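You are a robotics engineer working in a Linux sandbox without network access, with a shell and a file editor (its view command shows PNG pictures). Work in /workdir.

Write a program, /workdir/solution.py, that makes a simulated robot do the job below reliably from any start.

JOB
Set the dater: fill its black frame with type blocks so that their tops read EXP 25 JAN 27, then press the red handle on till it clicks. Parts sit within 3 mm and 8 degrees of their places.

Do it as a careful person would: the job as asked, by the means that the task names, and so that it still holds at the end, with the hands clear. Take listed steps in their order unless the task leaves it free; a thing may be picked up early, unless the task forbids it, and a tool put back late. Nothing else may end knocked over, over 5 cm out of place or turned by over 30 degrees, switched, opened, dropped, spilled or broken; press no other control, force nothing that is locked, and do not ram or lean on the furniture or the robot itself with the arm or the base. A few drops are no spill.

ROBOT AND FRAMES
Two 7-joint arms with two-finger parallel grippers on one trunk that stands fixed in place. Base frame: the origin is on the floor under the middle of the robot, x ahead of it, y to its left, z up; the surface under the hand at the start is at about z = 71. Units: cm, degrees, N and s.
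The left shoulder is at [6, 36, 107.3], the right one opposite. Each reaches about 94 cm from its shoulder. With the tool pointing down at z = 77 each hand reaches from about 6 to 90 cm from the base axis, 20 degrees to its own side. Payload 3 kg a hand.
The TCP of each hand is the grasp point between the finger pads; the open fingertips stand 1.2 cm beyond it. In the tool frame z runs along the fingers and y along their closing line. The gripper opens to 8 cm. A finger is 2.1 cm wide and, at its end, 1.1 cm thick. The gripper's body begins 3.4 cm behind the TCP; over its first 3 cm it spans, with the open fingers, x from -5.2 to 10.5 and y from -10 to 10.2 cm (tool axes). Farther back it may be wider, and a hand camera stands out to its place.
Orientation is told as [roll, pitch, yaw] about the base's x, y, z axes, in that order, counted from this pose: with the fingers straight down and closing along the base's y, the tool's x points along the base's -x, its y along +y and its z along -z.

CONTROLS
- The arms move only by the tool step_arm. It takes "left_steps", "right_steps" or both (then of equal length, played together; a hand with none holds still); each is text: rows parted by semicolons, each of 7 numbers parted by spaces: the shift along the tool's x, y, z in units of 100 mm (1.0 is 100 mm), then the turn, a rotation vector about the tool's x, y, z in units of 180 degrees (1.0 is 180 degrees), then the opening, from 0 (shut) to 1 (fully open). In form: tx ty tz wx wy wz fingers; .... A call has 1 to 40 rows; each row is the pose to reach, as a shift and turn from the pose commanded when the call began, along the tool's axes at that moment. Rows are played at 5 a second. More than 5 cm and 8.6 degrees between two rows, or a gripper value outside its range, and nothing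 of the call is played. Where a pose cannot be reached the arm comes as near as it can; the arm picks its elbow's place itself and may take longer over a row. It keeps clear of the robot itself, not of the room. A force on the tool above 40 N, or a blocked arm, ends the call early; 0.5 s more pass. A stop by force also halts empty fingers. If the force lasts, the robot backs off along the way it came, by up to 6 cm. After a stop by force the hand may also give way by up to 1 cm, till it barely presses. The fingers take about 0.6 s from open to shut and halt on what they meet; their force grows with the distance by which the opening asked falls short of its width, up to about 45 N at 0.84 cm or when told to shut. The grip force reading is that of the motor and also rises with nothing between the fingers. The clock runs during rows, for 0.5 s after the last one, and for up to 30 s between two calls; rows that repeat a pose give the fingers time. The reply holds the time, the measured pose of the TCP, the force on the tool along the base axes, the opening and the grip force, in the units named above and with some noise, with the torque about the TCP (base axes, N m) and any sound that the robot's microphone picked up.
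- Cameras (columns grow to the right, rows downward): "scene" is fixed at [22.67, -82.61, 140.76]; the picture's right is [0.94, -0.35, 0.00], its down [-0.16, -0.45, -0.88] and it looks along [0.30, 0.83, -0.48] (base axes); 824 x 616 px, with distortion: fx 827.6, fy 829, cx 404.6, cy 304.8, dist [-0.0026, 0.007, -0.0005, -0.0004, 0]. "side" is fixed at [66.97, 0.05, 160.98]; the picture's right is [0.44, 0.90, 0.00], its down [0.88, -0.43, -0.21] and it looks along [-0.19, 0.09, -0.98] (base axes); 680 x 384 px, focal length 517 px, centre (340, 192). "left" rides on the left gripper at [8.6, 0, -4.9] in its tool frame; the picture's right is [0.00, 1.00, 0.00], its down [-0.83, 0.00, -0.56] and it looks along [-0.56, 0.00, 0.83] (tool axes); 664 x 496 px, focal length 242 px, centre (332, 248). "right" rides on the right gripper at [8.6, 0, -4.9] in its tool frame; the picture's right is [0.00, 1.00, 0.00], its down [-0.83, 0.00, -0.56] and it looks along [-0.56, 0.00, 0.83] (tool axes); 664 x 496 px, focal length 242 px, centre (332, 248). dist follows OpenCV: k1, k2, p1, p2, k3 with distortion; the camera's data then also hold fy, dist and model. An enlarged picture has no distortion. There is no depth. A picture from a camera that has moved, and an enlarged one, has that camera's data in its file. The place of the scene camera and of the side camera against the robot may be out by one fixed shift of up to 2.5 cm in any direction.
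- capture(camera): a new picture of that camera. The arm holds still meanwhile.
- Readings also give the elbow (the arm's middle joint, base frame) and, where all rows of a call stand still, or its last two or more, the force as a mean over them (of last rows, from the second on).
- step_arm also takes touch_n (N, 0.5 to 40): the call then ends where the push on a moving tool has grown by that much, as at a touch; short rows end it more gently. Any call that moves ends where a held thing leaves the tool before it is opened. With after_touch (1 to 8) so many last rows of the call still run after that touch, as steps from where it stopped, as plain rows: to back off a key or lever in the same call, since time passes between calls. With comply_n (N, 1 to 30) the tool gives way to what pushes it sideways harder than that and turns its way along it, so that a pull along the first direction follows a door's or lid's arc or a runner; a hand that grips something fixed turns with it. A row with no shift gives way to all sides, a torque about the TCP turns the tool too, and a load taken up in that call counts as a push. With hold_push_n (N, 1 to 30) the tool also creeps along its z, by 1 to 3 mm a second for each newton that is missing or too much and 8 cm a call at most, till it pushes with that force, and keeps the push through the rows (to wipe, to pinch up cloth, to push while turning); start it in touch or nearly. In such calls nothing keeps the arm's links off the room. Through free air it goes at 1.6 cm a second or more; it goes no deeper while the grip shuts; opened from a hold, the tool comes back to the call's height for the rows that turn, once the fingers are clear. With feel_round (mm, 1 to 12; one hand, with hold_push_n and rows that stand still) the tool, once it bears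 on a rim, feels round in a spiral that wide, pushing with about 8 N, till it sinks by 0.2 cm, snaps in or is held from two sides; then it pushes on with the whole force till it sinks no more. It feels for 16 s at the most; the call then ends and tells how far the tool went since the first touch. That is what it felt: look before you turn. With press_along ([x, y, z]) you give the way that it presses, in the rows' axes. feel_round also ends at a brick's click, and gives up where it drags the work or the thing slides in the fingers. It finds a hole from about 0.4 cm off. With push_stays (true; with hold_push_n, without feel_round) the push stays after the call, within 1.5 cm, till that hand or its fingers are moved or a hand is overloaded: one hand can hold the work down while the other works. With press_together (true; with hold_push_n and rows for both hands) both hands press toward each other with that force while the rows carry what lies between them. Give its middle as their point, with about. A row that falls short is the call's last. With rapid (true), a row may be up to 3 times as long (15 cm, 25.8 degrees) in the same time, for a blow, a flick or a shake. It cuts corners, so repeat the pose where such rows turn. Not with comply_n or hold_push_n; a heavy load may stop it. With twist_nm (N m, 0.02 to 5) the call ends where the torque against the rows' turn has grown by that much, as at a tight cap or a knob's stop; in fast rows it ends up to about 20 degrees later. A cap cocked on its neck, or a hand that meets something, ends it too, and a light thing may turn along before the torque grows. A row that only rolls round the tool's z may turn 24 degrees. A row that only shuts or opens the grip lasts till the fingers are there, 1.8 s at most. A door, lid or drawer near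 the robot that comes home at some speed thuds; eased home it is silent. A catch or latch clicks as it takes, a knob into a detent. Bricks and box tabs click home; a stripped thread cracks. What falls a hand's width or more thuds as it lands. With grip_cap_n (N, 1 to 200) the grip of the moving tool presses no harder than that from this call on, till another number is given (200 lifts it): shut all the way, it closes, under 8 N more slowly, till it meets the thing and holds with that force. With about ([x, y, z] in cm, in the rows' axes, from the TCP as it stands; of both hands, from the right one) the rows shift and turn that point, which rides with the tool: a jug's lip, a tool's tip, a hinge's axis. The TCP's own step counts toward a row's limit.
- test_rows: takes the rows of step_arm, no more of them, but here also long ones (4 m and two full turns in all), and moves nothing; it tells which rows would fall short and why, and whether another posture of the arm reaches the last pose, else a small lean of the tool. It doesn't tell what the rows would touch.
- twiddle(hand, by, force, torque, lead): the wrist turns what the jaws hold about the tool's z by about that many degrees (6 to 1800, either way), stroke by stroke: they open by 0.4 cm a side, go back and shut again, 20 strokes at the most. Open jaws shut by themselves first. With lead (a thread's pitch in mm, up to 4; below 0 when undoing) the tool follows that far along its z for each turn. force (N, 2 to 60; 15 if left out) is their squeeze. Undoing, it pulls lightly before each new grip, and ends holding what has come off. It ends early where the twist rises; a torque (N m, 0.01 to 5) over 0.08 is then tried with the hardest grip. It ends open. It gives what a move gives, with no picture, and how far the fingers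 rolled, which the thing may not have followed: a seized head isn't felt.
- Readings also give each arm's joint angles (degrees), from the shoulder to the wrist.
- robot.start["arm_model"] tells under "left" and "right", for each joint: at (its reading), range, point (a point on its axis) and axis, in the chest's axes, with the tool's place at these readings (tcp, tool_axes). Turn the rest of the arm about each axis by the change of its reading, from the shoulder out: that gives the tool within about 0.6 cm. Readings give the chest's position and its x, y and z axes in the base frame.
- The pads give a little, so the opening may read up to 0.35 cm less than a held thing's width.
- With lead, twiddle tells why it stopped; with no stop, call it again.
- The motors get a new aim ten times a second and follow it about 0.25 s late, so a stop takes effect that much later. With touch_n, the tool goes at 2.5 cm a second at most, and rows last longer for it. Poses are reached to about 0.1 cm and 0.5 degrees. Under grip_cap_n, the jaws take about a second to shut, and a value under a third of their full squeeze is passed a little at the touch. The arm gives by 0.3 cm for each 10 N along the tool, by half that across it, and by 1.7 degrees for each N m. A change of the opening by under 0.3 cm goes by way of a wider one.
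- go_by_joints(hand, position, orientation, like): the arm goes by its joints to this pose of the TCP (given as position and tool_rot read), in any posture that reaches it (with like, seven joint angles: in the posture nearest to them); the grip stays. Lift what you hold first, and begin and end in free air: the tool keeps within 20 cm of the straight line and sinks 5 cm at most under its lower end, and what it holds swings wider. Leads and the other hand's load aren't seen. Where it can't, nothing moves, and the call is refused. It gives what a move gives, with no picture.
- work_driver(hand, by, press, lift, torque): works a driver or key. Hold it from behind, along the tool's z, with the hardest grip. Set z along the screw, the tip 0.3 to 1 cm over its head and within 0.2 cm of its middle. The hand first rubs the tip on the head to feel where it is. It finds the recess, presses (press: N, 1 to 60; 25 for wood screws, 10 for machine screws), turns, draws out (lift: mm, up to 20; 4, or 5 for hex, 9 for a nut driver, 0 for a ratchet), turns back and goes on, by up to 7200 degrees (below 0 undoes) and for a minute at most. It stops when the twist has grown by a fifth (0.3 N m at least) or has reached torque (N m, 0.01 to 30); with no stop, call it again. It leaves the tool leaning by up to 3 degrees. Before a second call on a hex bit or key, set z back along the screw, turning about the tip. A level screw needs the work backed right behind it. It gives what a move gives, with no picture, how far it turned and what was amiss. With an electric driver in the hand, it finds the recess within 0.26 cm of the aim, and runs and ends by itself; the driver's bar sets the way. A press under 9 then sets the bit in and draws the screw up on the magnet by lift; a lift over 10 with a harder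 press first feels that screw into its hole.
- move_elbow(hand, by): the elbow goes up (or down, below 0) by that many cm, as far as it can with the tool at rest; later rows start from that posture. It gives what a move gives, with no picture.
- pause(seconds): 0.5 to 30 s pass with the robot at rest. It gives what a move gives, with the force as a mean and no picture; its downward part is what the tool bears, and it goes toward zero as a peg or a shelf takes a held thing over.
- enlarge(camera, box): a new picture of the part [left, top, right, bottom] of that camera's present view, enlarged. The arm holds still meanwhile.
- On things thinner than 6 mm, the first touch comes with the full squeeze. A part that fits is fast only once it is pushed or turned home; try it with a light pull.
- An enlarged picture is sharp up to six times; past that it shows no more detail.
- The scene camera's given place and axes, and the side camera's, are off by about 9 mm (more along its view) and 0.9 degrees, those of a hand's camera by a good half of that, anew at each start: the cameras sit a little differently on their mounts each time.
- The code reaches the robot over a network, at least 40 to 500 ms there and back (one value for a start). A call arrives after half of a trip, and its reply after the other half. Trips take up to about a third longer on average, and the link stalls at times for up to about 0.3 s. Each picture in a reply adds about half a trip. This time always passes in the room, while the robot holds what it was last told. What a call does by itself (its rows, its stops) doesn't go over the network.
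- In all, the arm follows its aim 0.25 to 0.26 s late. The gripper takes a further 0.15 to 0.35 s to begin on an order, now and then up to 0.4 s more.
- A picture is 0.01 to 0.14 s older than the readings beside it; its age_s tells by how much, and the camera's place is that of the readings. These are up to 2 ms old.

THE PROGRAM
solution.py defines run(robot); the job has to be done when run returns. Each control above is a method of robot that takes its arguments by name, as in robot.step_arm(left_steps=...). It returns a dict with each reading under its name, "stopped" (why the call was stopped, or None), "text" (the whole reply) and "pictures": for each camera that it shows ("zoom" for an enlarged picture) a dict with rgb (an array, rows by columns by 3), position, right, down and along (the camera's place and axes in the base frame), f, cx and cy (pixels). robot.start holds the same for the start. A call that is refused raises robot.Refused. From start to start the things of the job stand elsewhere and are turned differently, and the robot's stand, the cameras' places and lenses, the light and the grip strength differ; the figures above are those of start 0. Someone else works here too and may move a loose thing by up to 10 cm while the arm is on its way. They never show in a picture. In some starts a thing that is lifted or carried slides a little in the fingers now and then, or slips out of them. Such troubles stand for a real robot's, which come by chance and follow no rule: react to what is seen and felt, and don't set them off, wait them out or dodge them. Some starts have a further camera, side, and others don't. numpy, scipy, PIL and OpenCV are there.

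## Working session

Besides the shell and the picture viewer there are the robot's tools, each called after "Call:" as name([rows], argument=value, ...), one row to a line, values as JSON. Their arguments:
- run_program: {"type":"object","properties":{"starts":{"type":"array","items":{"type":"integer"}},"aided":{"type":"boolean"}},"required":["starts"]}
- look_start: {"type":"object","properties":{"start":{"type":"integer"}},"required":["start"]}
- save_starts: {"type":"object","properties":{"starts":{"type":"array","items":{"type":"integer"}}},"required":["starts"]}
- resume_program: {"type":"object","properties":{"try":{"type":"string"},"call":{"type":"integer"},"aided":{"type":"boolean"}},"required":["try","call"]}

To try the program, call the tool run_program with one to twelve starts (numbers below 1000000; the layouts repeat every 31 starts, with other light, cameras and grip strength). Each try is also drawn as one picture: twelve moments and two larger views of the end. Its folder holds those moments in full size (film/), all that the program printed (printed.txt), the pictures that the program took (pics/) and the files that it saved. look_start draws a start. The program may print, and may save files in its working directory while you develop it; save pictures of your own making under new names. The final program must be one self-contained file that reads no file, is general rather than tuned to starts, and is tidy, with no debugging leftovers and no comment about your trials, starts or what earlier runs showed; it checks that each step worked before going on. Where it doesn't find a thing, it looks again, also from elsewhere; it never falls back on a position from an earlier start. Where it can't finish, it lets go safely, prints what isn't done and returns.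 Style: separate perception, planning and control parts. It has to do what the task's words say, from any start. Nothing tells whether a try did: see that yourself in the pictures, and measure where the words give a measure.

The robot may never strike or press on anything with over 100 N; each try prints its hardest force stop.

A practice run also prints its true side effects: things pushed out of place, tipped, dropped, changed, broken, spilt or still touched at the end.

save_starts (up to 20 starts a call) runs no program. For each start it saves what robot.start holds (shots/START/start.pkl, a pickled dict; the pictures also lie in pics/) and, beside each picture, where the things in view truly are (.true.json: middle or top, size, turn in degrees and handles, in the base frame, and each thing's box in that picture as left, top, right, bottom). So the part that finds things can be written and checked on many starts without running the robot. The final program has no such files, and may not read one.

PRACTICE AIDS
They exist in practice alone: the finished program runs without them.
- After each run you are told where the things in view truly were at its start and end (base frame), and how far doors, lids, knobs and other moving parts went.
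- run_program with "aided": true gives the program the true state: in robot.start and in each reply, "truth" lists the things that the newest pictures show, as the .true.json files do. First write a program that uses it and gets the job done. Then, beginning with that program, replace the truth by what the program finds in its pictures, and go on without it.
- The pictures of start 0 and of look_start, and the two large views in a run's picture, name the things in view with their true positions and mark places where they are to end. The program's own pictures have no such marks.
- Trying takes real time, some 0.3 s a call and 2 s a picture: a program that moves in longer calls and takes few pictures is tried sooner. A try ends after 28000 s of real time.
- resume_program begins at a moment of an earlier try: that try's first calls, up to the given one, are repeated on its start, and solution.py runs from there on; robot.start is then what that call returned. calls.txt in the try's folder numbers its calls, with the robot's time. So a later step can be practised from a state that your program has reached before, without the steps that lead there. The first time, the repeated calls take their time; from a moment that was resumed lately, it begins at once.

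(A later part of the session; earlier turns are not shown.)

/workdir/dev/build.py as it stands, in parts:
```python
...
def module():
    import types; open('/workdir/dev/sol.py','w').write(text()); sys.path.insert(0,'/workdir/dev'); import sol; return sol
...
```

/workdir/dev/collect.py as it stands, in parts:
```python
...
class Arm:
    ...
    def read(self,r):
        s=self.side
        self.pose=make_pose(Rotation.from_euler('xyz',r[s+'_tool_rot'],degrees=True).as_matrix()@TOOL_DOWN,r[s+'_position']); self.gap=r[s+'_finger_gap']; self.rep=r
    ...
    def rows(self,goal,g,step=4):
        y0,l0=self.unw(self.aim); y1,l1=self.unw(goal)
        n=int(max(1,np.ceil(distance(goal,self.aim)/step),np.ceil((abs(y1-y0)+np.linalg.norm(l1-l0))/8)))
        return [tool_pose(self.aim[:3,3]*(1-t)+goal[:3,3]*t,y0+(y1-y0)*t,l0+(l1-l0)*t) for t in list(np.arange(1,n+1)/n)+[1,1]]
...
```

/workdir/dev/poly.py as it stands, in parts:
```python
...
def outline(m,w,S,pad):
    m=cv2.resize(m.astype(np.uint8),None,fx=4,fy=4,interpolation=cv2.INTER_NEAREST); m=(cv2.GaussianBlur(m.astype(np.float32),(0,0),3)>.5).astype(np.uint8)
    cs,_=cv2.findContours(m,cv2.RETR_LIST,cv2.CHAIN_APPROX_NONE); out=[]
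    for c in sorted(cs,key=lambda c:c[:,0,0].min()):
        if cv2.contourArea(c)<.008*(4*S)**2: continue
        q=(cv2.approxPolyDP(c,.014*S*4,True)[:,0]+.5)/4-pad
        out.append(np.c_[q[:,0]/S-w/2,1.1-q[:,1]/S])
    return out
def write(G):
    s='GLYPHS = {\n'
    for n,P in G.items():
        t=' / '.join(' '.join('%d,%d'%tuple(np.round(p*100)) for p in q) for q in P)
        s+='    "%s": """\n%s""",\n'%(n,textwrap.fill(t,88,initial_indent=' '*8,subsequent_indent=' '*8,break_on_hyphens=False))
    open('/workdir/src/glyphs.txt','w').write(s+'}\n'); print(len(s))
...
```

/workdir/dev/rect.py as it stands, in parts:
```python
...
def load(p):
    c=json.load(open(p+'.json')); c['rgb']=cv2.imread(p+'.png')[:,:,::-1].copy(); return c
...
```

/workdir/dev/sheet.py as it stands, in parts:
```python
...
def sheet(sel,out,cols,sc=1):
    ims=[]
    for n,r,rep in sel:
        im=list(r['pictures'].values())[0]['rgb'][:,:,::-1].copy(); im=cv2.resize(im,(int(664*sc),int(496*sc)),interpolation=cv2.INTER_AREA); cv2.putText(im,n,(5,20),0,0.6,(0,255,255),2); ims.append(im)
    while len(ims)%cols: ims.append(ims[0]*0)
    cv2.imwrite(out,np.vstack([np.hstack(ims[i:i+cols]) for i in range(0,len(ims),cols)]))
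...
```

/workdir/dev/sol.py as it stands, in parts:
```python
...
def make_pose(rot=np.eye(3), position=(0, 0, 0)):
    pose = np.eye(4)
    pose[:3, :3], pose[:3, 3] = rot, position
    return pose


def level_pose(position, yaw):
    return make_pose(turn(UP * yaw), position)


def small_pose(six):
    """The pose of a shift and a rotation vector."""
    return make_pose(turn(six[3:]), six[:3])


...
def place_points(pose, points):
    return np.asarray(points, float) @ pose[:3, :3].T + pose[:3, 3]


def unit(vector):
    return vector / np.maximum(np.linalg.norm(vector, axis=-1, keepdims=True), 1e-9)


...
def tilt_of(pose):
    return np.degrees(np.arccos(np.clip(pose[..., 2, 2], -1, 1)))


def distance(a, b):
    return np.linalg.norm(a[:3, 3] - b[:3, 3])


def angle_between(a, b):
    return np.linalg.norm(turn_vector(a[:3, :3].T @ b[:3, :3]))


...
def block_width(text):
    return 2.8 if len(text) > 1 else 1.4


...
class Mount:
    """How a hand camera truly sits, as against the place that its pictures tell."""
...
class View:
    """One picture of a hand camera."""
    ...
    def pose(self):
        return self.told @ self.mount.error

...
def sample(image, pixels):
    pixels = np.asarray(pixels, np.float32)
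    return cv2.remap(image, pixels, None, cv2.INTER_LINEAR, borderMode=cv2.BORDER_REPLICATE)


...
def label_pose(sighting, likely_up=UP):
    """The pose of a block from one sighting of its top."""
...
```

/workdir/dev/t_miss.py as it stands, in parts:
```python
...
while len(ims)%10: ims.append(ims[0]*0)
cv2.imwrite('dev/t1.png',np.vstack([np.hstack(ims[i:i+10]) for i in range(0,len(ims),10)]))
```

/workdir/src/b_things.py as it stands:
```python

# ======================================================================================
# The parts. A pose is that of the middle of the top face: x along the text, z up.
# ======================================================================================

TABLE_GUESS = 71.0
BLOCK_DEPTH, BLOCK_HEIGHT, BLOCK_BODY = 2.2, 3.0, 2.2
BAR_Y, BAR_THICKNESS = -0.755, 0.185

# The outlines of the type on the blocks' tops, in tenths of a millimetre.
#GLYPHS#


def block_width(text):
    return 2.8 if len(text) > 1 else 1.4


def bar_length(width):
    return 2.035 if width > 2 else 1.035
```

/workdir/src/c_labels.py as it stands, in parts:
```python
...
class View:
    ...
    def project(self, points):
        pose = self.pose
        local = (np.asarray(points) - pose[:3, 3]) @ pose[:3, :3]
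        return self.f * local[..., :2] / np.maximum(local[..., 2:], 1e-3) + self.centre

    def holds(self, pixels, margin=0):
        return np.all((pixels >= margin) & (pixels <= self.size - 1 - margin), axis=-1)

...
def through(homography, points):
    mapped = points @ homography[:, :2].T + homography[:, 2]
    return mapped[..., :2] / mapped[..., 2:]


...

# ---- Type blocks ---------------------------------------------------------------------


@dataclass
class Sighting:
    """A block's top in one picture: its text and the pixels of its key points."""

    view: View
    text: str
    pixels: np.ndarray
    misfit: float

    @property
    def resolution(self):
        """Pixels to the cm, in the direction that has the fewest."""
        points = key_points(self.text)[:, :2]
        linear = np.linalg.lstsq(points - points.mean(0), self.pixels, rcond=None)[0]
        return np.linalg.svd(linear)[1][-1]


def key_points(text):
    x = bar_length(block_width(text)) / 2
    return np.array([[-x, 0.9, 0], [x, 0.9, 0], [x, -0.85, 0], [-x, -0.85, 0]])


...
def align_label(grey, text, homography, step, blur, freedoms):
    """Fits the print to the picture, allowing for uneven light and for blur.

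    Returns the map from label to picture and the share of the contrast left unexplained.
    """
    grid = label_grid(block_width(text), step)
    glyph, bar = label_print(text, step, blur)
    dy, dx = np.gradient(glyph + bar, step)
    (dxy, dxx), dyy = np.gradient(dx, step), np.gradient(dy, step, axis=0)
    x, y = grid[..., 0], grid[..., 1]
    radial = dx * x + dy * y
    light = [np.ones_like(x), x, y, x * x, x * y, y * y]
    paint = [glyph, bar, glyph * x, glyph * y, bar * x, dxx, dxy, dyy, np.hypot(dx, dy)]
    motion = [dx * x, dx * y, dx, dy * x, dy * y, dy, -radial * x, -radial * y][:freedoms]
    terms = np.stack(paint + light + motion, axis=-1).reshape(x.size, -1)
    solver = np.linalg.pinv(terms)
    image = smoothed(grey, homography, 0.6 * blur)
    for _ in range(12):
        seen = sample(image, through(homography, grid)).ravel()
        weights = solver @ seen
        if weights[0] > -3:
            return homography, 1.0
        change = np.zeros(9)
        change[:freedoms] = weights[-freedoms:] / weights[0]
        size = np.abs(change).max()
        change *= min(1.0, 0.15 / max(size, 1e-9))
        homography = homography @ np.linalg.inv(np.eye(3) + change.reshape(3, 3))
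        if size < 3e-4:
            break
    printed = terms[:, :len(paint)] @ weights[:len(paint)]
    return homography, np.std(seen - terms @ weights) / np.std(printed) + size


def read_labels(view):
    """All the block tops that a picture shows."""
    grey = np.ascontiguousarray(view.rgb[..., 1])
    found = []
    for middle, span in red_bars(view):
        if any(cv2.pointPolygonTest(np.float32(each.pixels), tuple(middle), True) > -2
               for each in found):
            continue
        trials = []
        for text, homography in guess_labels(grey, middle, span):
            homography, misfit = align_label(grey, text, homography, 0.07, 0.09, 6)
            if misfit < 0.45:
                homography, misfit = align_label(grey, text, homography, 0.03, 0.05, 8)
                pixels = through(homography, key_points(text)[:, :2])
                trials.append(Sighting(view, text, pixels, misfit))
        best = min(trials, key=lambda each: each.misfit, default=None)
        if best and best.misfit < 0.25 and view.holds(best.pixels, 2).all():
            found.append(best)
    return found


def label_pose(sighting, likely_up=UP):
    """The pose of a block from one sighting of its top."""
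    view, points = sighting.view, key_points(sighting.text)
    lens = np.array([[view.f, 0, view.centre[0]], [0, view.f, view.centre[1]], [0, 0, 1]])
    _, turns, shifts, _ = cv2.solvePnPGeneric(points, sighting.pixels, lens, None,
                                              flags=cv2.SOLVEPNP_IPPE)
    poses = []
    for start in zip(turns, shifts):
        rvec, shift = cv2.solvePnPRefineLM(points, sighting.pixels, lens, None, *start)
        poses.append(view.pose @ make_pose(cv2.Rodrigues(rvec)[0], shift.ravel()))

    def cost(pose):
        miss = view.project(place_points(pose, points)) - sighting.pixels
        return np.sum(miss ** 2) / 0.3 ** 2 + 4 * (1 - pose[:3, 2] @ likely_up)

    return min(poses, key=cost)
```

```bash
cd /workdir; sed -i 's/if misfit < 0.45:/if misfit < 0.65:/; s/image = smoothed(grey, homography, 0.6 \* blur)/image = smoothed(grey, homography, 0.8 * blur)/' src/c_labels.py; python3 dev/t_labels.py 0 2 7 9 10 11 15 20
cat > dev/t_ba.py <<'E'
import sys,pickle,time; sys.path.insert(0,'/workdir/dev'); import build; S=build.module(); import numpy as np, cv2
from scipy.optimize import least_squares
from scipy.sparse import lil_matrix
C=list(S.GLYPHS); starts=(0,2,7,9,10,11,15,20); D={s:pickle.load(open(f'/workdir/dev/sight{s}.pkl','rb')) for s in starts}
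off={}; n=len(C)*3+1
for s in starts: off[s]=n; n+=6+6*len(D[s][1])
obs=[(s,i,g,nm) for s in starts for k,nm,i,g in D[s][0]]
def lab(x,s,i):
    b=D[s][1][i]; return S.level_pose(b[1],b[2])@S.small_pose(x[off[s]+6+6*i:off[s]+12+6*i])
def res(x):
    out=[]
    for s,i,g,nm in obs:
        c=C.index(g.text); a=x[3*c:3*c+3]/100; P=S.key_points(g.text)@np.array([[1+a[0],0,0],[a[2],1+a[1],0],[0,0,1]])
        g.view.mount.error=S.small_pose(x[off[s]:off[s]+6])
        px=g.view.project(S.place_points(lab(x,s,i),P)); px=(px-g.view.centre)*(1+x[24]/100)+g.view.centre
        e=px-g.pixels; m=e.mean(0); out.append((e-m+m*.4).ravel())
    return np.concatenate(out)
J=lil_matrix((8*len(obs),n))
for r,(s,i,g,nm) in enumerate(obs):
    c=C.index(g.text); J[8*r:8*r+8,3*c:3*c+3]=1; J[8*r:8*r+8,24]=1; J[8*r:8*r+8,off[s]:off[s]+6]=1; J[8*r:8*r+8,off[s]+6+6*i:off[s]+12+6*i]=1
x=np.zeros(n); r=res(x)
from scipy.optimize._numdiff import approx_derivative,group_columns
gr=group_columns(J.tocsr())
for it in range(8):
    Jm=approx_derivative(res,x,sparsity=(J.tocsr(),gr),abs_step=1e-5,method='2-point').toarray(); w=1/np.sqrt(1+(r/(.3 if it>2 else 30))**2)
    x-=np.linalg.solve(Jm.T@(Jm*w[:,None])+1e-4*np.eye(n),Jm.T@(w*r)); r=res(x)
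print('f %',x[24].round(3)); [print(c,x[3*i:3*i+3].round(2)) for i,c in enumerate(C)]
E=r.reshape(-1,4,2); m=E.mean(1)
for nm in ('surv','cali','fram','pre '):
    k=[o[3][:4]==nm for o in obs]; print(nm,'shape rms',np.sqrt(((E-m[:,None])[k]**2).mean()).round(3),'shift rms',(np.sqrt((m[k]**2).mean())/.4).round(3))
T={}
for s in starts:
    print(s,'mount',x[off[s]:off[s]+6].round(2),'z',[round(float(lab(x,s,i)[2,3]),2) for i in range(len(D[s][1]))])
    for i,b in enumerate(D[s][1]):
        d=x[off[s]+6+6*i:off[s]+12+6*i]
        if np.abs(d[3:5]).max()<2: T.setdefault(b[0],[]).append(d)
for c in C: print(c,np.mean(T[c],0).round(2),np.std(T[c],0).round(2))
pickle.dump(({s:x[off[s]:off[s]+6] for s in starts},{(s,i):lab(x,s,i) for s in starts for i in range(len(D[s][1]))}),open('dev/ba.pkl','wb'))
E
python3 dev/t_ba.py
```

```text
0 t 17.5 [2 4 2 3 3 2 0 2 3] misfit [0.05 0.07 0.09 0.19] bad [] miss [(4, 'surv', '1'), (21, 'hand', '7')]
2 t 16.1 [2 2 3 2 6 3 2 3 2] misfit [0.05 0.06 0.1  0.12] bad [] miss []
7 t 18.6 [3 3 2 2 1 3 1 1 1] misfit [0.05 0.07 0.09 0.19] bad [] miss []
9 t 18.1 [3 3 0 2 1 2 1 1 1] misfit [0.05 0.07 0.11 0.18] bad [] miss []
10 t 12.0 [2 2 2 2 2 4 3 2 5] misfit [0.04 0.07 0.11 0.18] bad [] miss [(16, 'cali', '2'), (16, 'cali', '5')]
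11 t 15.6 [3 4 2 2 3 2 2 3 2] misfit [0.05 0.07 0.1  0.13] bad [] miss [(21, 'hand', '5')]
15 t 22.7 [2 2 3 2 1 3 2 1 1] misfit [0.05 0.06 0.11 0.2 ] bad [] miss []
20 t 19.1 [2 6 3 3 5 2 4 2 2] misfit [0.04 0.06 0.09 0.15] bad [] miss []
f % 0.017
EXP [-0.73 -0.84 -0.39]
2 [-1.09 -0.74  0.3 ]
5 [-1.24 -0.95 -0.17]
JAN [-0.93 -0.88  0.02]
7 [-2.2  -1.34  0.41]
1 [-2.09 -1.33  0.91]
JUN [-0.9  -0.96  0.04]
3 [-0.26 -0.77 -0.51]
surv shape rms 0.096 shift rms 0.238
cali shape rms 0.134 shift rms 0.342
fram shape rms 0.09 shift rms 0.325
pre  shape rms 0.231 shift rms 0.44
0 mount [ 0.15  0.36 -0.16 -0.09  0.21  1.01] z [74.33, 73.93, 73.94, 73.95, 73.93, 73.94, 74.33, 74.33, 74.34]
2 mount [ 0.09 -0.3   0.55  0.1   0.05 -0.06] z [73.93, 73.93, 73.96, 73.91, 73.93, 73.93, 74.36, 74.34, 74.34]
7 mount [-0.2   0.11 -0.25 -0.14 -0.43 -0.88] z [73.93, 73.93, 73.95, 73.92, 73.92, 73.91, 74.32, 74.33, 74.32]
9 mount [-0.1  -0.1   0.75  0.47  0.46  0.07] z [73.95, 74.06, 73.96, 73.93, 73.96, 73.95, 74.35, 74.35, 74.36]
10 mount [-0.14 -0.11 -0.35 -0.17 -0.31  0.77] z [73.96, 73.95, 73.95, 73.95, 73.92, 73.96, 74.36, 74.35, 74.34]
11 mount [ 0.1   0.43  0.82 -0.17 -0.16  0.14] z [73.96, 73.95, 73.97, 73.99, 73.96, 73.99, 74.39, 74.38, 74.38]
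15 mount [ 0.03  0.24  0.2  -0.18  0.04 -0.13] z [73.93, 73.93, 73.94, 73.92, 73.94, 73.93, 74.32, 74.34, 74.33]
20 mount [-0.1  -0.03  0.6   0.25  0.71  0.36] z [73.97, 73.97, 73.97, 74.13, 73.98, 73.99, 74.38, 74.37, 74.38]
EXP [-0.02  0.   -0.05 -0.03  0.03 -0.25] [0.08 0.09 0.01 0.08 0.1  0.28]
2 [ 0.   -0.02 -0.06 -0.   -0.01 -0.06] [0.09 0.06 0.02 0.14 0.4  0.36]
5 [ 0.03 -0.01 -0.05  0.03 -0.1   0.11] [0.07 0.08 0.01 0.16 0.24 0.16]
JAN [ 0.02 -0.05 -0.06 -0.02 -0.04 -0.11] [0.09 0.08 0.02 0.12 0.05 0.29]
7 [ 0.01  0.   -0.05 -0.02 -0.05 -0.41] [0.08 0.08 0.03 0.14 0.37 0.27]
1 [ 0.06 -0.06 -0.05  0.06 -0.05  0.34] [0.07 0.07 0.02 0.05 0.3  0.03]
JUN [ 0.03 -0.04 -0.05 -0.09 -0.02 -0.02] [0.06 0.08 0.02 0.06 0.1  0.02]
3 [ 0.03 -0.07 -0.05 -0.13  0.3  -0.46] [0.05 0.07 0.02 0.07 0.19 0.05]
```

```bash
cd /workdir; cat > dev/t_avg.py <<'E'
import sys,pickle,time; sys.path.insert(0,'/workdir/dev'); import build; S=build.module(); import numpy as np, cv2, poly
M,P=pickle.load(open('dev/ba.pkl','rb')); acc={}
def grid(w): return np.stack([*np.meshgrid((np.arange(int(w*200)+40)-19.5)/200-w/2,1.1-(np.arange(480)-19.5)/200),np.zeros((480,int(w*200)+40))],-1)
U=[]
for s in M:
    A,B=pickle.load(open(f'dev/sight{s}.pkl','rb'))
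    d=np.array([P[s,i][:2,3]-B[i][1][:2] for i in range(len(B))]); print(s,np.median(d,0).round(2),d.std(0).round(2))
    for k,n,i,g in A:
        if g.resolution>32 and g.misfit<.13:
            g.view.mount.error=S.small_pose(M[s]); v=S.View.__new__(S.View); v.__dict__=dict(g.view.__dict__); v.mount=S.Mount(); v.mount.error=S.small_pose(M[s])
            v.centre=v.centre+g.pixels.mean(0)-v.project(S.place_points(P[s,i],S.key_points(g.text))).mean(0); U.append((g.text,v,P[s,i]))
def edge(p,lo,hi,sign):
    d=sign*np.gradient(cv2.GaussianBlur(p[None].astype(np.float32),(0,0),2)[0]); k=lo+np.argmax(d[lo:hi]); w=np.maximum(d[k-6:k+7]-d[k]*.3,0); return (np.arange(k-6,k+7)*w).sum()/w.sum()
G={}; ims=[]
for t in S.GLYPHS:
    w=S.block_width(t); C=np.eye(4)
    for it in range(3):
        pats=[S.sample(v.rgb,v.project(S.place_points(T@C,grid(w)))) for tt,v,T in U if tt==t]
        a=np.mean([p/np.percentile(p[40:-40,40:-40],85) for p in pats],0); g=a[...,1]; b=a[...,2]; W=g.shape[1]
        xl,xr=edge(g[380:402].mean(0),35,90,-1),edge(g[380:402].mean(0),W-90,W-35,1)
        h=W//2; L_,R_=g[:,int(xl)+12:h].mean(1),g[:,h:int(xr)-12].mean(1)
        y=[(edge(q,364,385,-1),edge(q,395,425,1)) for q in (L_,R_)]
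        l,r=edge(b[60:420].mean(1-1),8,34,1),edge(b[60:420].mean(0),W-34,W-8,-1); tp,bt=edge(b[:,50:-50].mean(1),8,34,1),edge(b[:,50:-50].mean(1),446,472,-1)
        ang=-np.degrees((np.mean(y[1])-np.mean(y[0]))/((xr-xl)/2-12))
        cx=((xl+xr)/2-19.5)/200-w/2; by=1.1-(np.mean(y)-19.5)/200
        if it==2: print(t,len(pats),'bar len %.3f thick %.3f y %.3f cx %.3f ang %.2f | outline w %.3f h %.3f cx %.3f cy %.3f'%((xr-xl)/200,np.mean(np.diff(y))/200,by,cx,ang,(r-l)/200,(bt-tp)/200,((l+r)/2-19.5)/200-w/2,1.1-((tp+bt)/2-19.5)/200))
        C=C@S.level_pose([cx-np.radians(ang)*0.75,by+.75,0],ang)
    ims.append(a); gg=g**1.0; lo,hi=np.percentile(gg[50:340,50:-50],[8,92]); m=gg[:362]<(lo+hi)/2; m[:36]=0; m[:,:42]=0; m[:,-42:]=0
    G[t]=poly.outline(m,w,200,20)
pickle.dump(G,open('dev/G.pkl','wb'))
cv2.imwrite('dev/t1.png',cv2.resize(np.clip(np.hstack(ims)*220,0,255).astype(np.uint8),None,fx=.4,fy=.4,interpolation=cv2.INTER_AREA)[:,:,::-1])
E
python3 dev/t_avg.py
```

```text
0 [-0.07  0.04] [0.03 0.03]
2 [ 0.02 -0.07] [0.03 0.03]
7 [-0.09  0.08] [0.03 0.03]
9 [-0.1   0.04] [0.07 0.08]
10 [-0.08  0.08] [0.03 0.02]
11 [-0.12 -0.07] [0.02 0.04]
15 [-0.07 -0.11] [0.02 0.03]
20 [-0.    0.11] [0.04 0.06]
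EXP 6 bar len 2.499 thick 0.186 y -0.750 cx -0.005 ang 0.00 | outline w 2.779 h 2.168 cx -0.055 cy -0.001
2 16 bar len 1.021 thick 0.186 y -0.750 cx 0.000 ang -0.00 | outline w 1.377 h 2.174 cx -0.029 cy 0.000
5 8 bar len 1.021 thick 0.187 y -0.750 cx 0.000 ang -0.00 | outline w 1.376 h 2.170 cx 0.025 cy -0.004
JAN 7 bar len 2.059 thick 0.186 y -0.750 cx 0.001 ang -0.00 | outline w 2.847 h 2.171 cx 0.002 cy 0.002
7 7 bar len 1.022 thick 0.186 y -0.750 cx 0.000 ang 0.00 | outline w 1.377 h 2.171 cx -0.032 cy -0.002
1 21 bar len 1.018 thick 0.185 y -0.750 cx -0.000 ang 0.00 | outline w 1.378 h 2.172 cx -0.003 cy -0.003
JUN 20 bar len 2.059 thick 0.184 y -0.750 cx -0.000 ang 0.00 | outline w 2.795 h 2.175 cx -0.018 cy -0.001
3 8 bar len 1.023 thick 0.185 y -0.750 cx -0.000 ang 0.00 | outline w 1.384 h 2.169 cx -0.033 cy -0.001
```

```bash
cd /workdir; sed -i 's/35,90,-1),edge(g\[380:402\].mean(0),W-90,W-35,1)/40,120,-1),edge(g[380:402].mean(0),W-120,W-40,1)/' dev/t_avg.py; python3 dev/t_avg.py | tail -8; python3 - <<'E'
import sys,pickle; sys.path.insert(0,'dev'); import poly
poly.write(pickle.load(open('dev/G.pkl','rb')))
E
sed -i 's/BAR_Y, BAR_THICKNESS = -0.755, 0.185/BAR_Y, BAR_THICKNESS = -0.75, 0.186/; s/return 2.035 if width > 2 else 1.035/return 2.02 if width > 2 else 1.02/' src/b_things.py
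python3 dev/t_labels.py 0 2 7 9 10 11 15 20 | cut -c1-90; python3 dev/t_ba.py | grep -v mount | head -13; cat src/glyphs.txt
```

```text
EXP 6 bar len 2.019 thick 0.186 y -0.750 cx -0.000 ang -0.00 | outline w 2.839 h 2.168 cx -0.002 cy -0.001
2 16 bar len 1.021 thick 0.186 y -0.750 cx 0.000 ang -0.00 | outline w 1.377 h 2.174 cx -0.029 cy 0.000
5 8 bar len 1.021 thick 0.187 y -0.750 cx 0.000 ang -0.00 | outline w 1.376 h 2.170 cx 0.025 cy -0.004
JAN 7 bar len 2.021 thick 0.186 y -0.750 cx -0.000 ang 0.00 | outline w 2.847 h 2.171 cx -0.000 cy 0.002
7 7 bar len 1.022 thick 0.186 y -0.750 cx 0.000 ang 0.00 | outline w 1.377 h 2.171 cx -0.032 cy -0.002
1 21 bar len 1.018 thick 0.185 y -0.750 cx -0.000 ang 0.00 | outline w 1.378 h 2.172 cx -0.003 cy -0.003
JUN 20 bar len 2.017 thick 0.184 y -0.750 cx 0.000 ang 0.00 | outline w 2.795 h 2.175 cx -0.017 cy -0.001
3 8 bar len 1.023 thick 0.185 y -0.750 cx -0.000 ang 0.00 | outline w 1.384 h 2.169 cx -0.033 cy -0.001
2074
0 t 16.6 [2 4 2 3 3 2 0 2 3] misfit [0.06 0.07 0.1  0.2 ] bad [] miss [(4, 'surv', '1'), (
2 t 16.5 [2 2 3 2 6 3 2 3 2] misfit [0.05 0.07 0.1  0.11] bad [] miss []
7 t 21.2 [3 3 2 2 1 3 1 1 1] misfit [0.05 0.07 0.1  0.18] bad [] miss []
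9 t 22.6 [3 3 0 2 1 2 1 1 1] misfit [0.05 0.08 0.11 0.19] bad [] miss []
10 t 13.7 [2 2 2 2 2 4 3 2 5] misfit [0.05 0.08 0.11 0.19] bad [] miss [(16, 'cali', '2'),
11 t 17.3 [3 4 2 2 3 2 2 3 2] misfit [0.06 0.07 0.1  0.13] bad [] miss [(21, 'hand', '5')]
15 t 19.4 [2 2 3 2 1 3 2 1 1] misfit [0.05 0.08 0.12 0.21] bad [] miss []
20 t 18.9 [2 6 3 3 5 2 3 2 2] misfit [0.05 0.07 0.1  0.15] bad [] miss []
f % 0.022
EXP [0.1  0.23 0.1 ]
2 [0.71 0.05 0.52]
5 [ 0.93  0.02 -0.47]
JAN [0.14 0.11 0.17]
7 [0.56 0.08 0.51]
1 [ 0.51 -0.23  1.  ]
JUN [ 0.22  0.02 -0.12]
3 [ 0.51 -0.08 -0.22]
surv shape rms 0.1 shift rms 0.238
cali shape rms 0.173 shift rms 0.345
fram shape rms 0.098 shift rms 0.324
pre  shape rms 0.247 shift rms 0.437
GLYPHS = {
    "EXP": """
        -51,88 -105,87 -104,-48 -49,-48 -49,-23 -75,-23 -78,-20 -77,9 -52,11 -52,34
        -76,36 -78,60 -76,63 -51,63 / -39,88 -39,80 -28,22 -43,-48 -16,-48 -6,0 2,-48
        28,-49 29,-47 15,22 26,88 0,88 -4,50 -7,45 -14,88 / 41,89 39,88 39,-47 64,-48
        65,5 87,7 98,15 104,33 104,62 98,78 86,87 / 74,62 77,58 78,41 75,32 67,30 65,31
        65,61 66,64""",
    "2": """
        -15,89 -23,84 -32,72 -36,51 -36,35 -8,35 -6,59 -1,65 5,63 8,60 8,44 1,24 -31,-22
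        -35,-35 -36,-50 36,-51 36,-25 -1,-24 28,16 35,31 38,45 35,70 29,81 18,88 7,91""",
    "5": """
        -33,91 -34,19 -33,17 -10,17 -5,28 0,29 3,27 7,20 7,-15 4,-23 -4,-24 -8,-17 -9,2
        -36,3 -37,-22 -36,-30 -27,-43 -16,-49 -7,-51 14,-49 27,-41 33,-29 37,-1 35,24
        30,40 23,48 14,51 3,52 -7,47 -8,63 -6,65 32,65 32,90""",
    "JAN": """
        -46,85 -70,85 -70,-8 -73,-19 -79,-21 -82,-18 -83,17 -108,16 -107,-26 -99,-38
        -86,-44 -70,-45 -61,-42 -53,-35 -47,-24 -45,-17 / -25,85 -38,-43 -16,-44 -14,-43
        -12,-24 2,-23 5,-28 6,-44 29,-44 18,84 17,85 / -4,61 1,12 0,-3 -10,-2 -7,48 /
        40,85 38,82 39,-43 63,-43 65,12 77,-43 101,-44 101,84 78,85 76,30 65,84""",
    "7": """
        -34,91 -34,65 4,64 -18,7 -29,-43 -28,-51 1,-51 12,3 35,65 35,90""",
    "1": """
        20,90 0,90 -11,79 -25,72 -24,51 -10,57 -8,56 -7,-51 21,-50""",
    "JUN": """
        -47,86 -70,85 -70,-15 -72,-19 -79,-21 -83,-17 -84,17 -108,16 -106,-27 -99,-37
        -86,-44 -73,-45 -59,-41 -51,-33 -46,-23 -45,85 / -34,86 -34,-23 -28,-36 -19,-43
        -7,-45 8,-44 17,-39 21,-34 27,-17 28,84 26,86 3,85 3,-14 0,-20 -6,-21 -8,-19
        -11,-13 -11,85 -12,86 / 40,86 38,85 38,-42 40,-44 62,-44 63,-42 64,14 77,-44
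        101,-44 102,85 77,85 76,32 65,85""",
    "3": """
        -5,91 -19,88 -29,81 -36,67 -37,51 -9,50 -5,64 2,66 5,63 7,59 5,46 -8,38 -8,16
        1,13 5,8 7,-3 5,-21 0,-26 -7,-23 -10,-15 -10,2 -11,3 -37,2 -38,-19 -34,-35
        -26,-45 -15,-50 4,-51 22,-44 28,-37 33,-28 35,-14 34,11 31,19 23,28 32,36 35,55
        32,73 24,84 11,90""",
}
```

```bash
cd /workdir; sed -i 's/cv2.approxPolyDP(c,.014\*S\*4,True)/cv2.approxPolyDP(c,.009*S*4,True)/' dev/poly.py; python3 dev/t_avg.py >/dev/null; python3 - <<'E'
import sys,pickle; sys.path.insert(0,'dev'); import poly
poly.write(pickle.load(open('dev/G.pkl','rb')))
E
python3 dev/t_labels.py 0 2 7 9 10 11 15 20 >/dev/null; python3 dev/t_ba.py | grep -v mount | head -13
cat > dev/t_single.py <<'E'
import sys,pickle,time; sys.path.insert(0,'/workdir/dev'); import build; S=build.module(); import numpy as np, cv2
M,P=pickle.load(open('dev/ba.pkl','rb')); E={}
for s in M:
    A,B=pickle.load(open(f'dev/sight{s}.pkl','rb'))
    for k,n,i,g in A:
        g.view.mount.error=S.small_pose(M[s]); T=S.label_pose(g); r=g.resolution
        E.setdefault((0 if r<15 else 15 if r<25 else 25 if r<40 else 40,len(g.text)),[]).append([S.distance(T,P[s,i]),S.angle_between(T,P[s,i]),(T-P[s,i])[2,3]])
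for k in sorted(E): e=np.array(E[k]); print(k,len(e),'dist',np.percentile(e[:,0],[50,90,100]).round(3),'ang',np.percentile(e[:,1],[50,90,100]).round(1),'dz',e[:,2].mean().round(3))
E
python3 dev/t_single.py
```

```text
2707
f % 0.011
EXP [-0.06  0.09  0.27]
2 [ 0.15 -0.09  0.41]
5 [ 0.41 -0.04 -0.13]
JAN [-0.01  0.05  0.13]
7 [-0.39 -0.3  -0.35]
1 [-0.06 -0.16  1.01]
JUN [ 0.   -0.16 -0.24]
3 [ 0.49 -0.01 -0.08]
surv shape rms 0.091 shift rms 0.239
cali shape rms 0.146 shift rms 0.348
fram shape rms 0.094 shift rms 0.334
pre  shape rms 0.203 shift rms 0.42
(0, 1) 39 dist [0.162 0.589 0.869] ang [0.6 1.3 1.9] dz -0.072
(0, 3) 21 dist [0.03  0.114 0.424] ang [0.2 0.4 0.6] dz -0.019
(15, 1) 103 dist [0.081 0.206 0.388] ang [ 0.9  1.6 29.1] dz 0.018
(15, 3) 54 dist [0.038 0.106 0.138] ang [0.3 0.7 2. ] dz -0.015
(25, 1) 58 dist [0.063 0.168 0.218] ang [ 0.9  2.6 28.9] dz 0.018
(25, 3) 38 dist [0.023 0.058 0.084] ang [0.4 0.7 1.1] dz -0.007
(40, 1) 49 dist [0.031 0.084 0.175] ang [ 0.4  7.5 10.8] dz 0.006
(40, 3) 19 dist [0.022 0.036 0.057] ang [0.2 0.3 0.8] dz 0.002
```

```bash
cd /workdir; cat >> dev/t_single.py <<'E'
for s in M:
    A,B=pickle.load(open(f'dev/sight{s}.pkl','rb'))
    for k,n,i,g in A:
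        g.view.mount.error=S.small_pose(M[s]); T=S.label_pose(g); r=g.resolution
        if S.angle_between(T,P[s,i])>2.5 or (r>40 and S.distance(T,P[s,i])>.08):
            d=S.unit(g.view.pose[:3,3]-T[:3,3]); print(s,k,n,g.text,'res %.0f'%r,'obl %.0f'%np.degrees(np.arccos(d@P[s,i][:3,2])),'d %.2f a %.1f'%(S.distance(T,P[s,i]),S.angle_between(T,P[s,i])),'mis %.2f'%g.misfit,'tilt',S.tilt_of(P[s,i]).round(1))
E
python3 dev/t_single.py | tail -n +9
```

```text
0 17 calib 1 res 42 obl 4 d 0.18 a 10.6 mis 0.05 tilt 0.4
2 11 survey 1 res 28 obl 3 d 0.12 a 12.5 mis 0.04 tilt 0.3
2 17 calib 1 res 44 obl 7 d 0.03 a 7.5 mis 0.04 tilt 0.3
7 3 survey 2 res 29 obl 8 d 0.12 a 13.1 mis 0.05 tilt 0.1
7 17 calib 1 res 42 obl 6 d 0.04 a 10.1 mis 0.05 tilt 0.1
9 1 survey 2 res 26 obl 3 d 0.04 a 8.2 mis 0.05 tilt 0.1
9 1 survey 1 res 25 obl 10 d 0.17 a 23.5 mis 0.04 tilt 0.4
9 17 calib 1 res 44 obl 6 d 0.08 a 7.7 mis 0.05 tilt 0.4
10 2 survey 1 res 15 obl 33 d 0.05 a 3.1 mis 0.08 tilt 0.1
10 13 survey 1 res 26 obl 8 d 0.06 a 4.6 mis 0.05 tilt 0.1
10 17 calib 1 res 41 obl 6 d 0.07 a 4.5 mis 0.04 tilt 0.1
11 11 survey 1 res 26 obl 15 d 0.21 a 28.9 mis 0.05 tilt 0.5
11 13 survey 2 res 26 obl 11 d 0.18 a 2.6 mis 0.05 tilt 0.1
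11 17 calib 1 res 44 obl 4 d 0.10 a 6.9 mis 0.04 tilt 0.5
15 3 survey 1 res 24 obl 11 d 0.03 a 16.3 mis 0.06 tilt 0.2
15 13 survey 7 res 29 obl 9 d 0.06 a 2.7 mis 0.04 tilt 0.3
15 17 calib 1 res 43 obl 5 d 0.15 a 10.8 mis 0.05 tilt 0.2
15 22 pre exp type block 5 res 43 obl 48 d 0.15 a 0.4 mis 0.06 tilt 0.1
20 1 survey 1 res 23 obl 14 d 0.04 a 29.1 mis 0.05 tilt 0.0
20 2 survey 1 res 23 obl 14 d 0.03 a 28.7 mis 0.06 tilt 0.0
20 3 survey 1 res 23 obl 14 d 0.11 a 28.5 mis 0.06 tilt 0.0
20 4 survey 1 res 23 obl 14 d 0.01 a 29.0 mis 0.06 tilt 0.0
20 14 survey 2 res 22 obl 15 d 0.09 a 3.0 mis 0.05 tilt 0.1
20 17 calib 1 res 44 obl 5 d 0.12 a 9.6 mis 0.04 tilt 0.0
```

```bash
cd /workdir; python3 - <<'E'
s=open('src/c_labels.py').read()
s=s.replace('''    pixels: np.ndarray
    misfit: float

''','''    pixels: np.ndarray
    weights: np.ndarray
    misfit: float

    def residuals(self, pose):
        """How badly this pose of the block explains the sighting, in standard errors."""
        seen = self.view.project(place_points(pose, key_points(self.text)))
        return self.weights @ (seen - self.pixels).ravel()

''')
s=s.replace('''    Returns the map from label to picture and the share of the contrast left unexplained.
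''','''    Returns the map from label to picture, the share of the contrast left unexplained
    and the spread of the map's entries.
''')
s=s.replace("            return homography, 1.0\n","            return homography, np.inf, None\n")
s=s.replace('''    return homography, np.std(seen - terms @ weights) / np.std(printed) + size

''','''    noise = np.std(seen - terms @ weights)
    spread = solver[-freedoms:] * PIXELS_PER_GRAIN * noise / weights[0]
    return homography, noise / np.std(printed) + size, spread


def make_sighting(view, text, homography, misfit, spread):
    points = key_points(text)[:, :2]
    pixels = through(homography, points)
    nudged = [through(homography @ (np.eye(3) + nudge.reshape(3, 3)), points)
              for nudge in 1e-5 * np.eye(9)[:8]]
    errors = (np.array(nudged) - pixels).reshape(8, 8).T / 1e-5 @ spread
    covariance = errors @ errors.T + 0.3 ** 2 * np.tile(np.eye(2), (4, 4)) + 0.05 ** 2 * np.eye(8)
    return Sighting(view, text, pixels, np.linalg.inv(np.linalg.cholesky(covariance)), misfit)

''')
s=s.replace('''            homography, misfit = align_label(grey, text, homography, 0.07, 0.09, 6)
            if misfit < 0.65:
                homography, misfit = align_label(grey, text, homography, 0.03, 0.05, 8)
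                pixels = through(homography, key_points(text)[:, :2])
                trials.append(Sighting(view, text, pixels, misfit))
        best = min(trials, key=lambda each: each.misfit, default=None)
        if best and best.misfit < 0.25 and view.holds(best.pixels, 2).all():
''','''            homography, misfit, _ = align_label(grey, text, homography, 0.07, 0.09, 6)
            if misfit < 0.65:
                homography, misfit, spread = align_label(grey, text, homography, 0.03, 0.05, 8)
                if misfit < 0.25:
                    trials.append(make_sighting(view, text, homography, misfit, spread))
        best = min(trials, key=lambda each: each.misfit, default=None)
        if best and view.holds(best.pixels, 2).all():
''')
i=s.index("    poses = []\n    for start in zip")
s=s[:i]+'''    fits = []
    for rvec, shift in zip(turns, shifts):
        start = view.pose @ make_pose(cv2.Rodrigues(rvec)[0], shift.ravel())

        def residuals(six):
            pose = start @ small_pose(six)
            lean = pose[:3, 2] - likely_up
            return np.r_[sighting.residuals(pose), 3 * lean / np.sqrt(lean @ lean + 0.03)]

        fit = least_squares(residuals, np.zeros(6), method="lm")
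        fits.append((fit.cost, start @ small_pose(fit.x)))
    return min(fits, key=lambda fit: fit[0])[1]

'''
s=s.replace('''# ---- Type blocks ---------------------------------------------------------------------

''','''# ---- Type blocks ---------------------------------------------------------------------

PIXELS_PER_GRAIN = 6

''')
open('src/c_labels.py','w').write(s)
E
python3 dev/t_labels.py 0 2 7 9 10 11 15 20 | cut -c1-100; sed -i 's/out.append((e-m+m\*.4).ravel())/out.append(g.weights@e.ravel()*.3)/' dev/t_ba.py; python3 dev/t_ba.py | head -21;  python3 dev/t_single.py
```

```text
0 t 16.3 [2 4 2 3 3 2 0 2 3] misfit [0.05 0.06 0.09 0.19] bad [] miss [(4, 'surv', '1'), (21, 'hand'
2 t 16.1 [2 2 3 2 6 3 2 3 2] misfit [0.04 0.06 0.09 0.11] bad [] miss []
7 t 16.2 [3 3 2 2 1 3 1 1 1] misfit [0.04 0.06 0.08 0.18] bad [] miss []
9 t 18.7 [3 3 0 2 1 2 1 1 1] misfit [0.05 0.06 0.11 0.18] bad [] miss []
10 t 11.3 [2 2 2 2 2 4 3 2 5] misfit [0.05 0.07 0.1  0.18] bad [] miss [(16, 'cali', '2'), (16, 'cal
11 t 13.2 [3 4 2 2 3 2 2 3 2] misfit [0.05 0.06 0.1  0.13] bad [] miss [(21, 'hand', '5')]
15 t 20.0 [2 2 3 2 1 3 2 1 1] misfit [0.05 0.06 0.11 0.21] bad [] miss []
20 t 18.0 [2 6 3 3 5 2 4 2 2] misfit [0.04 0.05 0.09 0.14] bad [] miss []
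f % -0.017
EXP [-0.07  0.05  0.29]
2 [ 0.07 -0.12  0.22]
5 [ 0.34 -0.03 -0.13]
JAN [-0.01 -0.05  0.23]
7 [-0.49 -0.32 -0.38]
1 [-0.96 -0.24  0.39]
JUN [-0.02 -0.27 -0.06]
3 [ 0.38 -0.14  0.05]
surv shape rms 0.225 shift rms 0.345
cali shape rms 0.248 shift rms 0.383
fram shape rms 0.246 shift rms 0.281
pre  shape rms 0.229 shift rms 0.446
0 mount [ 0.16  0.35 -0.14 -0.09  0.2   1.01] z [74.32, 73.92, 73.92, 73.93, 73.92, 73.92, 74.33, 74.33, 74.33]
2 mount [ 0.09 -0.3   0.55  0.09  0.05 -0.06] z [73.94, 73.95, 73.96, 73.92, 73.94, 73.94, 74.36, 74.34, 74.34]
7 mount [-0.2   0.11 -0.23 -0.12 -0.43 -0.88] z [73.92, 73.93, 73.94, 73.91, 73.9, 73.9, 74.31, 74.32, 74.32]
9 mount [-0.1  -0.1   0.76  0.46  0.46  0.07] z [73.95, 74.06, 73.96, 73.94, 73.96, 73.96, 74.36, 74.36, 74.36]
10 mount [-0.14 -0.11 -0.33 -0.17 -0.32  0.77] z [73.95, 73.95, 73.95, 73.94, 73.9, 73.96, 74.35, 74.34, 74.34]
11 mount [ 0.09  0.43  0.81 -0.18 -0.13  0.15] z [73.98, 73.97, 73.98, 74.0, 73.97, 73.99, 74.39, 74.39, 74.38]
15 mount [ 0.03  0.25  0.19 -0.18  0.04 -0.13] z [73.95, 73.94, 73.95, 73.94, 73.95, 73.95, 74.34, 74.35, 74.35]
20 mount [-0.1  -0.03  0.62  0.26  0.71  0.35] z [73.97, 73.96, 73.96, 74.13, 73.96, 73.98, 74.37, 74.37, 74.38]
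(0, 1) 39 dist [0.154 0.512 0.867] ang [0.5 1.2 2.6] dz -0.076
(0, 3) 21 dist [0.037 0.111 0.411] ang [0.2 0.4 0.6] dz -0.022
(15, 1) 103 dist [0.071 0.235 0.324] ang [ 0.6  1.2 27.1] dz -0.019
(15, 3) 54 dist [0.038 0.102 0.151] ang [0.3 0.7 2. ] dz -0.019
(25, 1) 58 dist [0.058 0.145 0.193] ang [0.6 1.6 4.3] dz -0.022
(25, 3) 38 dist [0.024 0.06  0.069] ang [0.3 0.7 1. ] dz -0.013
(40, 1) 49 dist [0.023 0.063 0.14 ] ang [0.4 4.9 8.7] dz -0.011
(40, 3) 19 dist [0.017 0.043 0.06 ] ang [0.2 0.3 0.6] dz -0.006
0 17 calib 1 res 42 obl 4 d 0.08 a 8.4 mis 0.05 tilt 0.2
2 11 survey 1 res 28 obl 3 d 0.01 a 2.6 mis 0.04 tilt 0.1
2 17 calib 1 res 44 obl 6 d 0.02 a 5.0 mis 0.04 tilt 0.1
2 25 pre one type block 1 res 50 obl 43 d 0.08 a 0.6 mis 0.07 tilt 0.1
7 3 survey 2 res 29 obl 8 d 0.15 a 2.9 mis 0.05 tilt 0.1
7 17 calib 1 res 42 obl 6 d 0.03 a 8.0 mis 0.05 tilt 0.1
7 29 pre one type block 1 res 48 obl 41 d 0.09 a 0.6 mis 0.07 tilt 0.1
9 1 survey 2 res 26 obl 3 d 0.05 a 4.3 mis 0.05 tilt 0.0
9 1 survey 1 res 25 obl 10 d 0.08 a 22.7 mis 0.04 tilt 0.2
9 17 calib 1 res 44 obl 7 d 0.01 a 4.8 mis 0.05 tilt 0.2
10 14 survey 2 res 14 obl 36 d 0.87 a 2.6 mis 0.09 tilt 0.6
10 17 calib 1 res 41 obl 6 d 0.07 a 2.8 mis 0.04 tilt 0.0
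11 17 calib 1 res 44 obl 5 d 0.03 a 4.4 mis 0.04 tilt 0.1
15 17 calib 1 res 43 obl 5 d 0.06 a 8.7 mis 0.05 tilt 0.1
15 22 pre exp type block 5 res 43 obl 48 d 0.14 a 0.5 mis 0.06 tilt 0.2
20 1 survey 1 res 23 obl 14 d 0.28 a 27.1 mis 0.05 tilt 0.1
20 17 calib 1 res 44 obl 5 d 0.05 a 7.7 mis 0.04 tilt 0.1
```

```bash
cd /workdir; python3 - <<'E'
import sys,pickle,time; sys.path.insert(0,'/workdir/dev'); import build; S=build.module(); import numpy as np, cv2
M,P=pickle.load(open('dev/ba.pkl','rb')); rows=[]
for s in (0,2,7,9,15,20):
    L,th=pickle.load(open(f'runs/014_start{s}/log.pkl','rb')); m=S.Mount(); m.error=S.small_pose(M[s]); row=[]
    f=[t for t in th if t['name']=='dater frame'][0]; T=S.level_pose([*f['centre'][:2],73.45],f['yaw'])
    g=np.stack([*np.meshgrid(np.arange(-9.3,9.3,1/36),np.arange(3.5,-3.5,-1/36))],-1); g=np.concatenate([g,0*g[...,:1]],-1)
    for e in L:
        if e[0].startswith('frame'):
            v=S.View(e[1],m); row.append(S.sample(v.rgb,v.project(S.place_points(T,g))))
    h=[e for e in L if e[0]=='handle'][0][1]['rgb']; row.append(cv2.resize(h,(337,252),interpolation=cv2.INTER_AREA))
    rows.append(np.hstack(row))
cv2.imwrite('dev/t1.png',np.uint8(np.vstack(rows))[:,:,::-1])
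E
```

```text
(no output)
```

View /workdir/dev/t1.png

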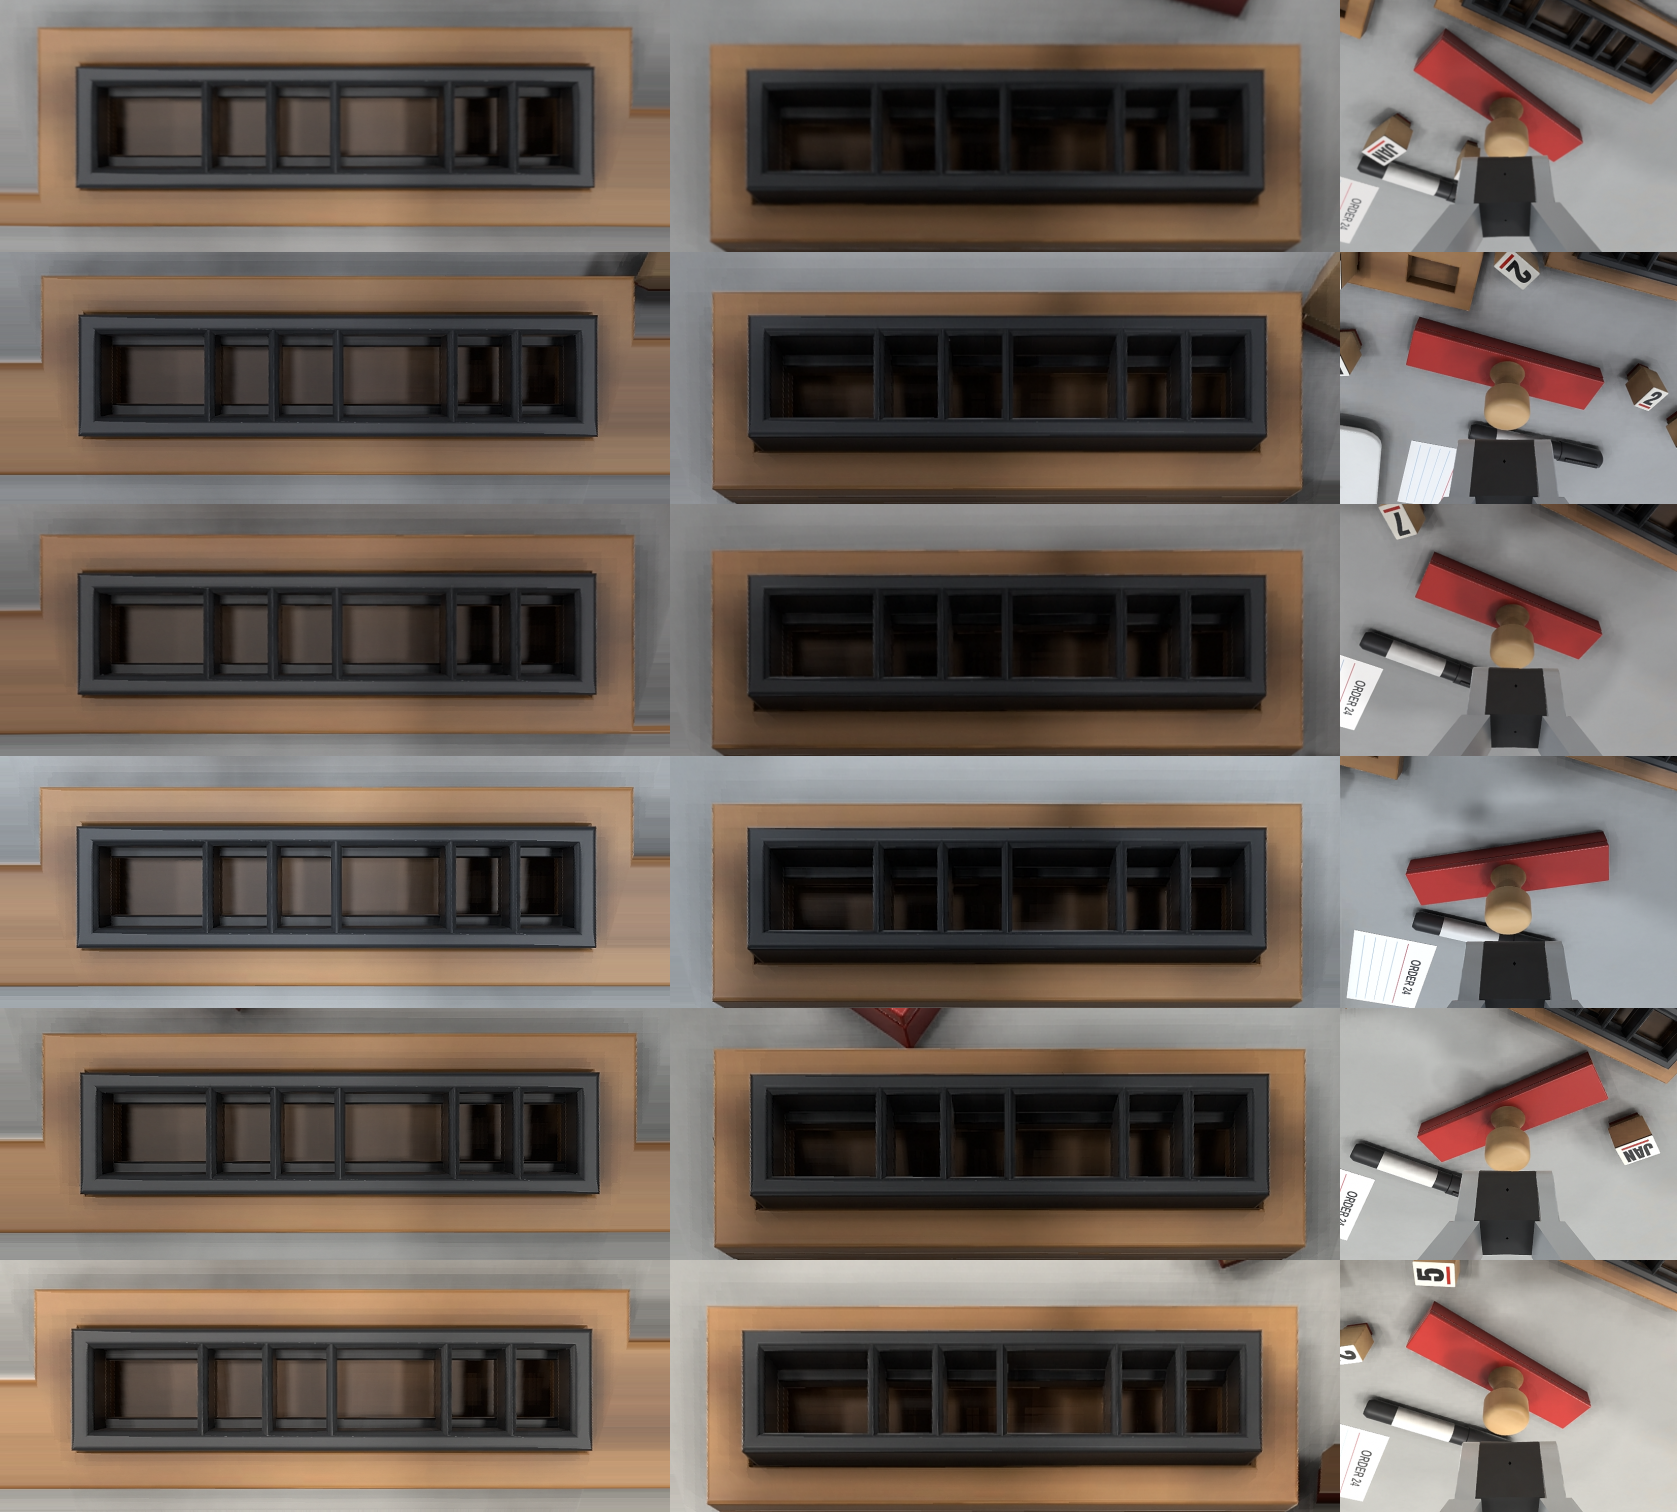

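```bash
cd /workdir; python3 - <<'E'
import sys,pickle; sys.path.insert(0,'dev'); import sheet
L=pickle.load(open('runs/008_start0/log.pkl','rb')); print([l[0] for l in L])
sheet.sheet(L[:9],'dev/t1.png',3,.75)
E
```

```text
['filled', 'pre', 'held', 'held up', 'under', 'hover', 'touch', 'end', 'clear', 'scene']
```

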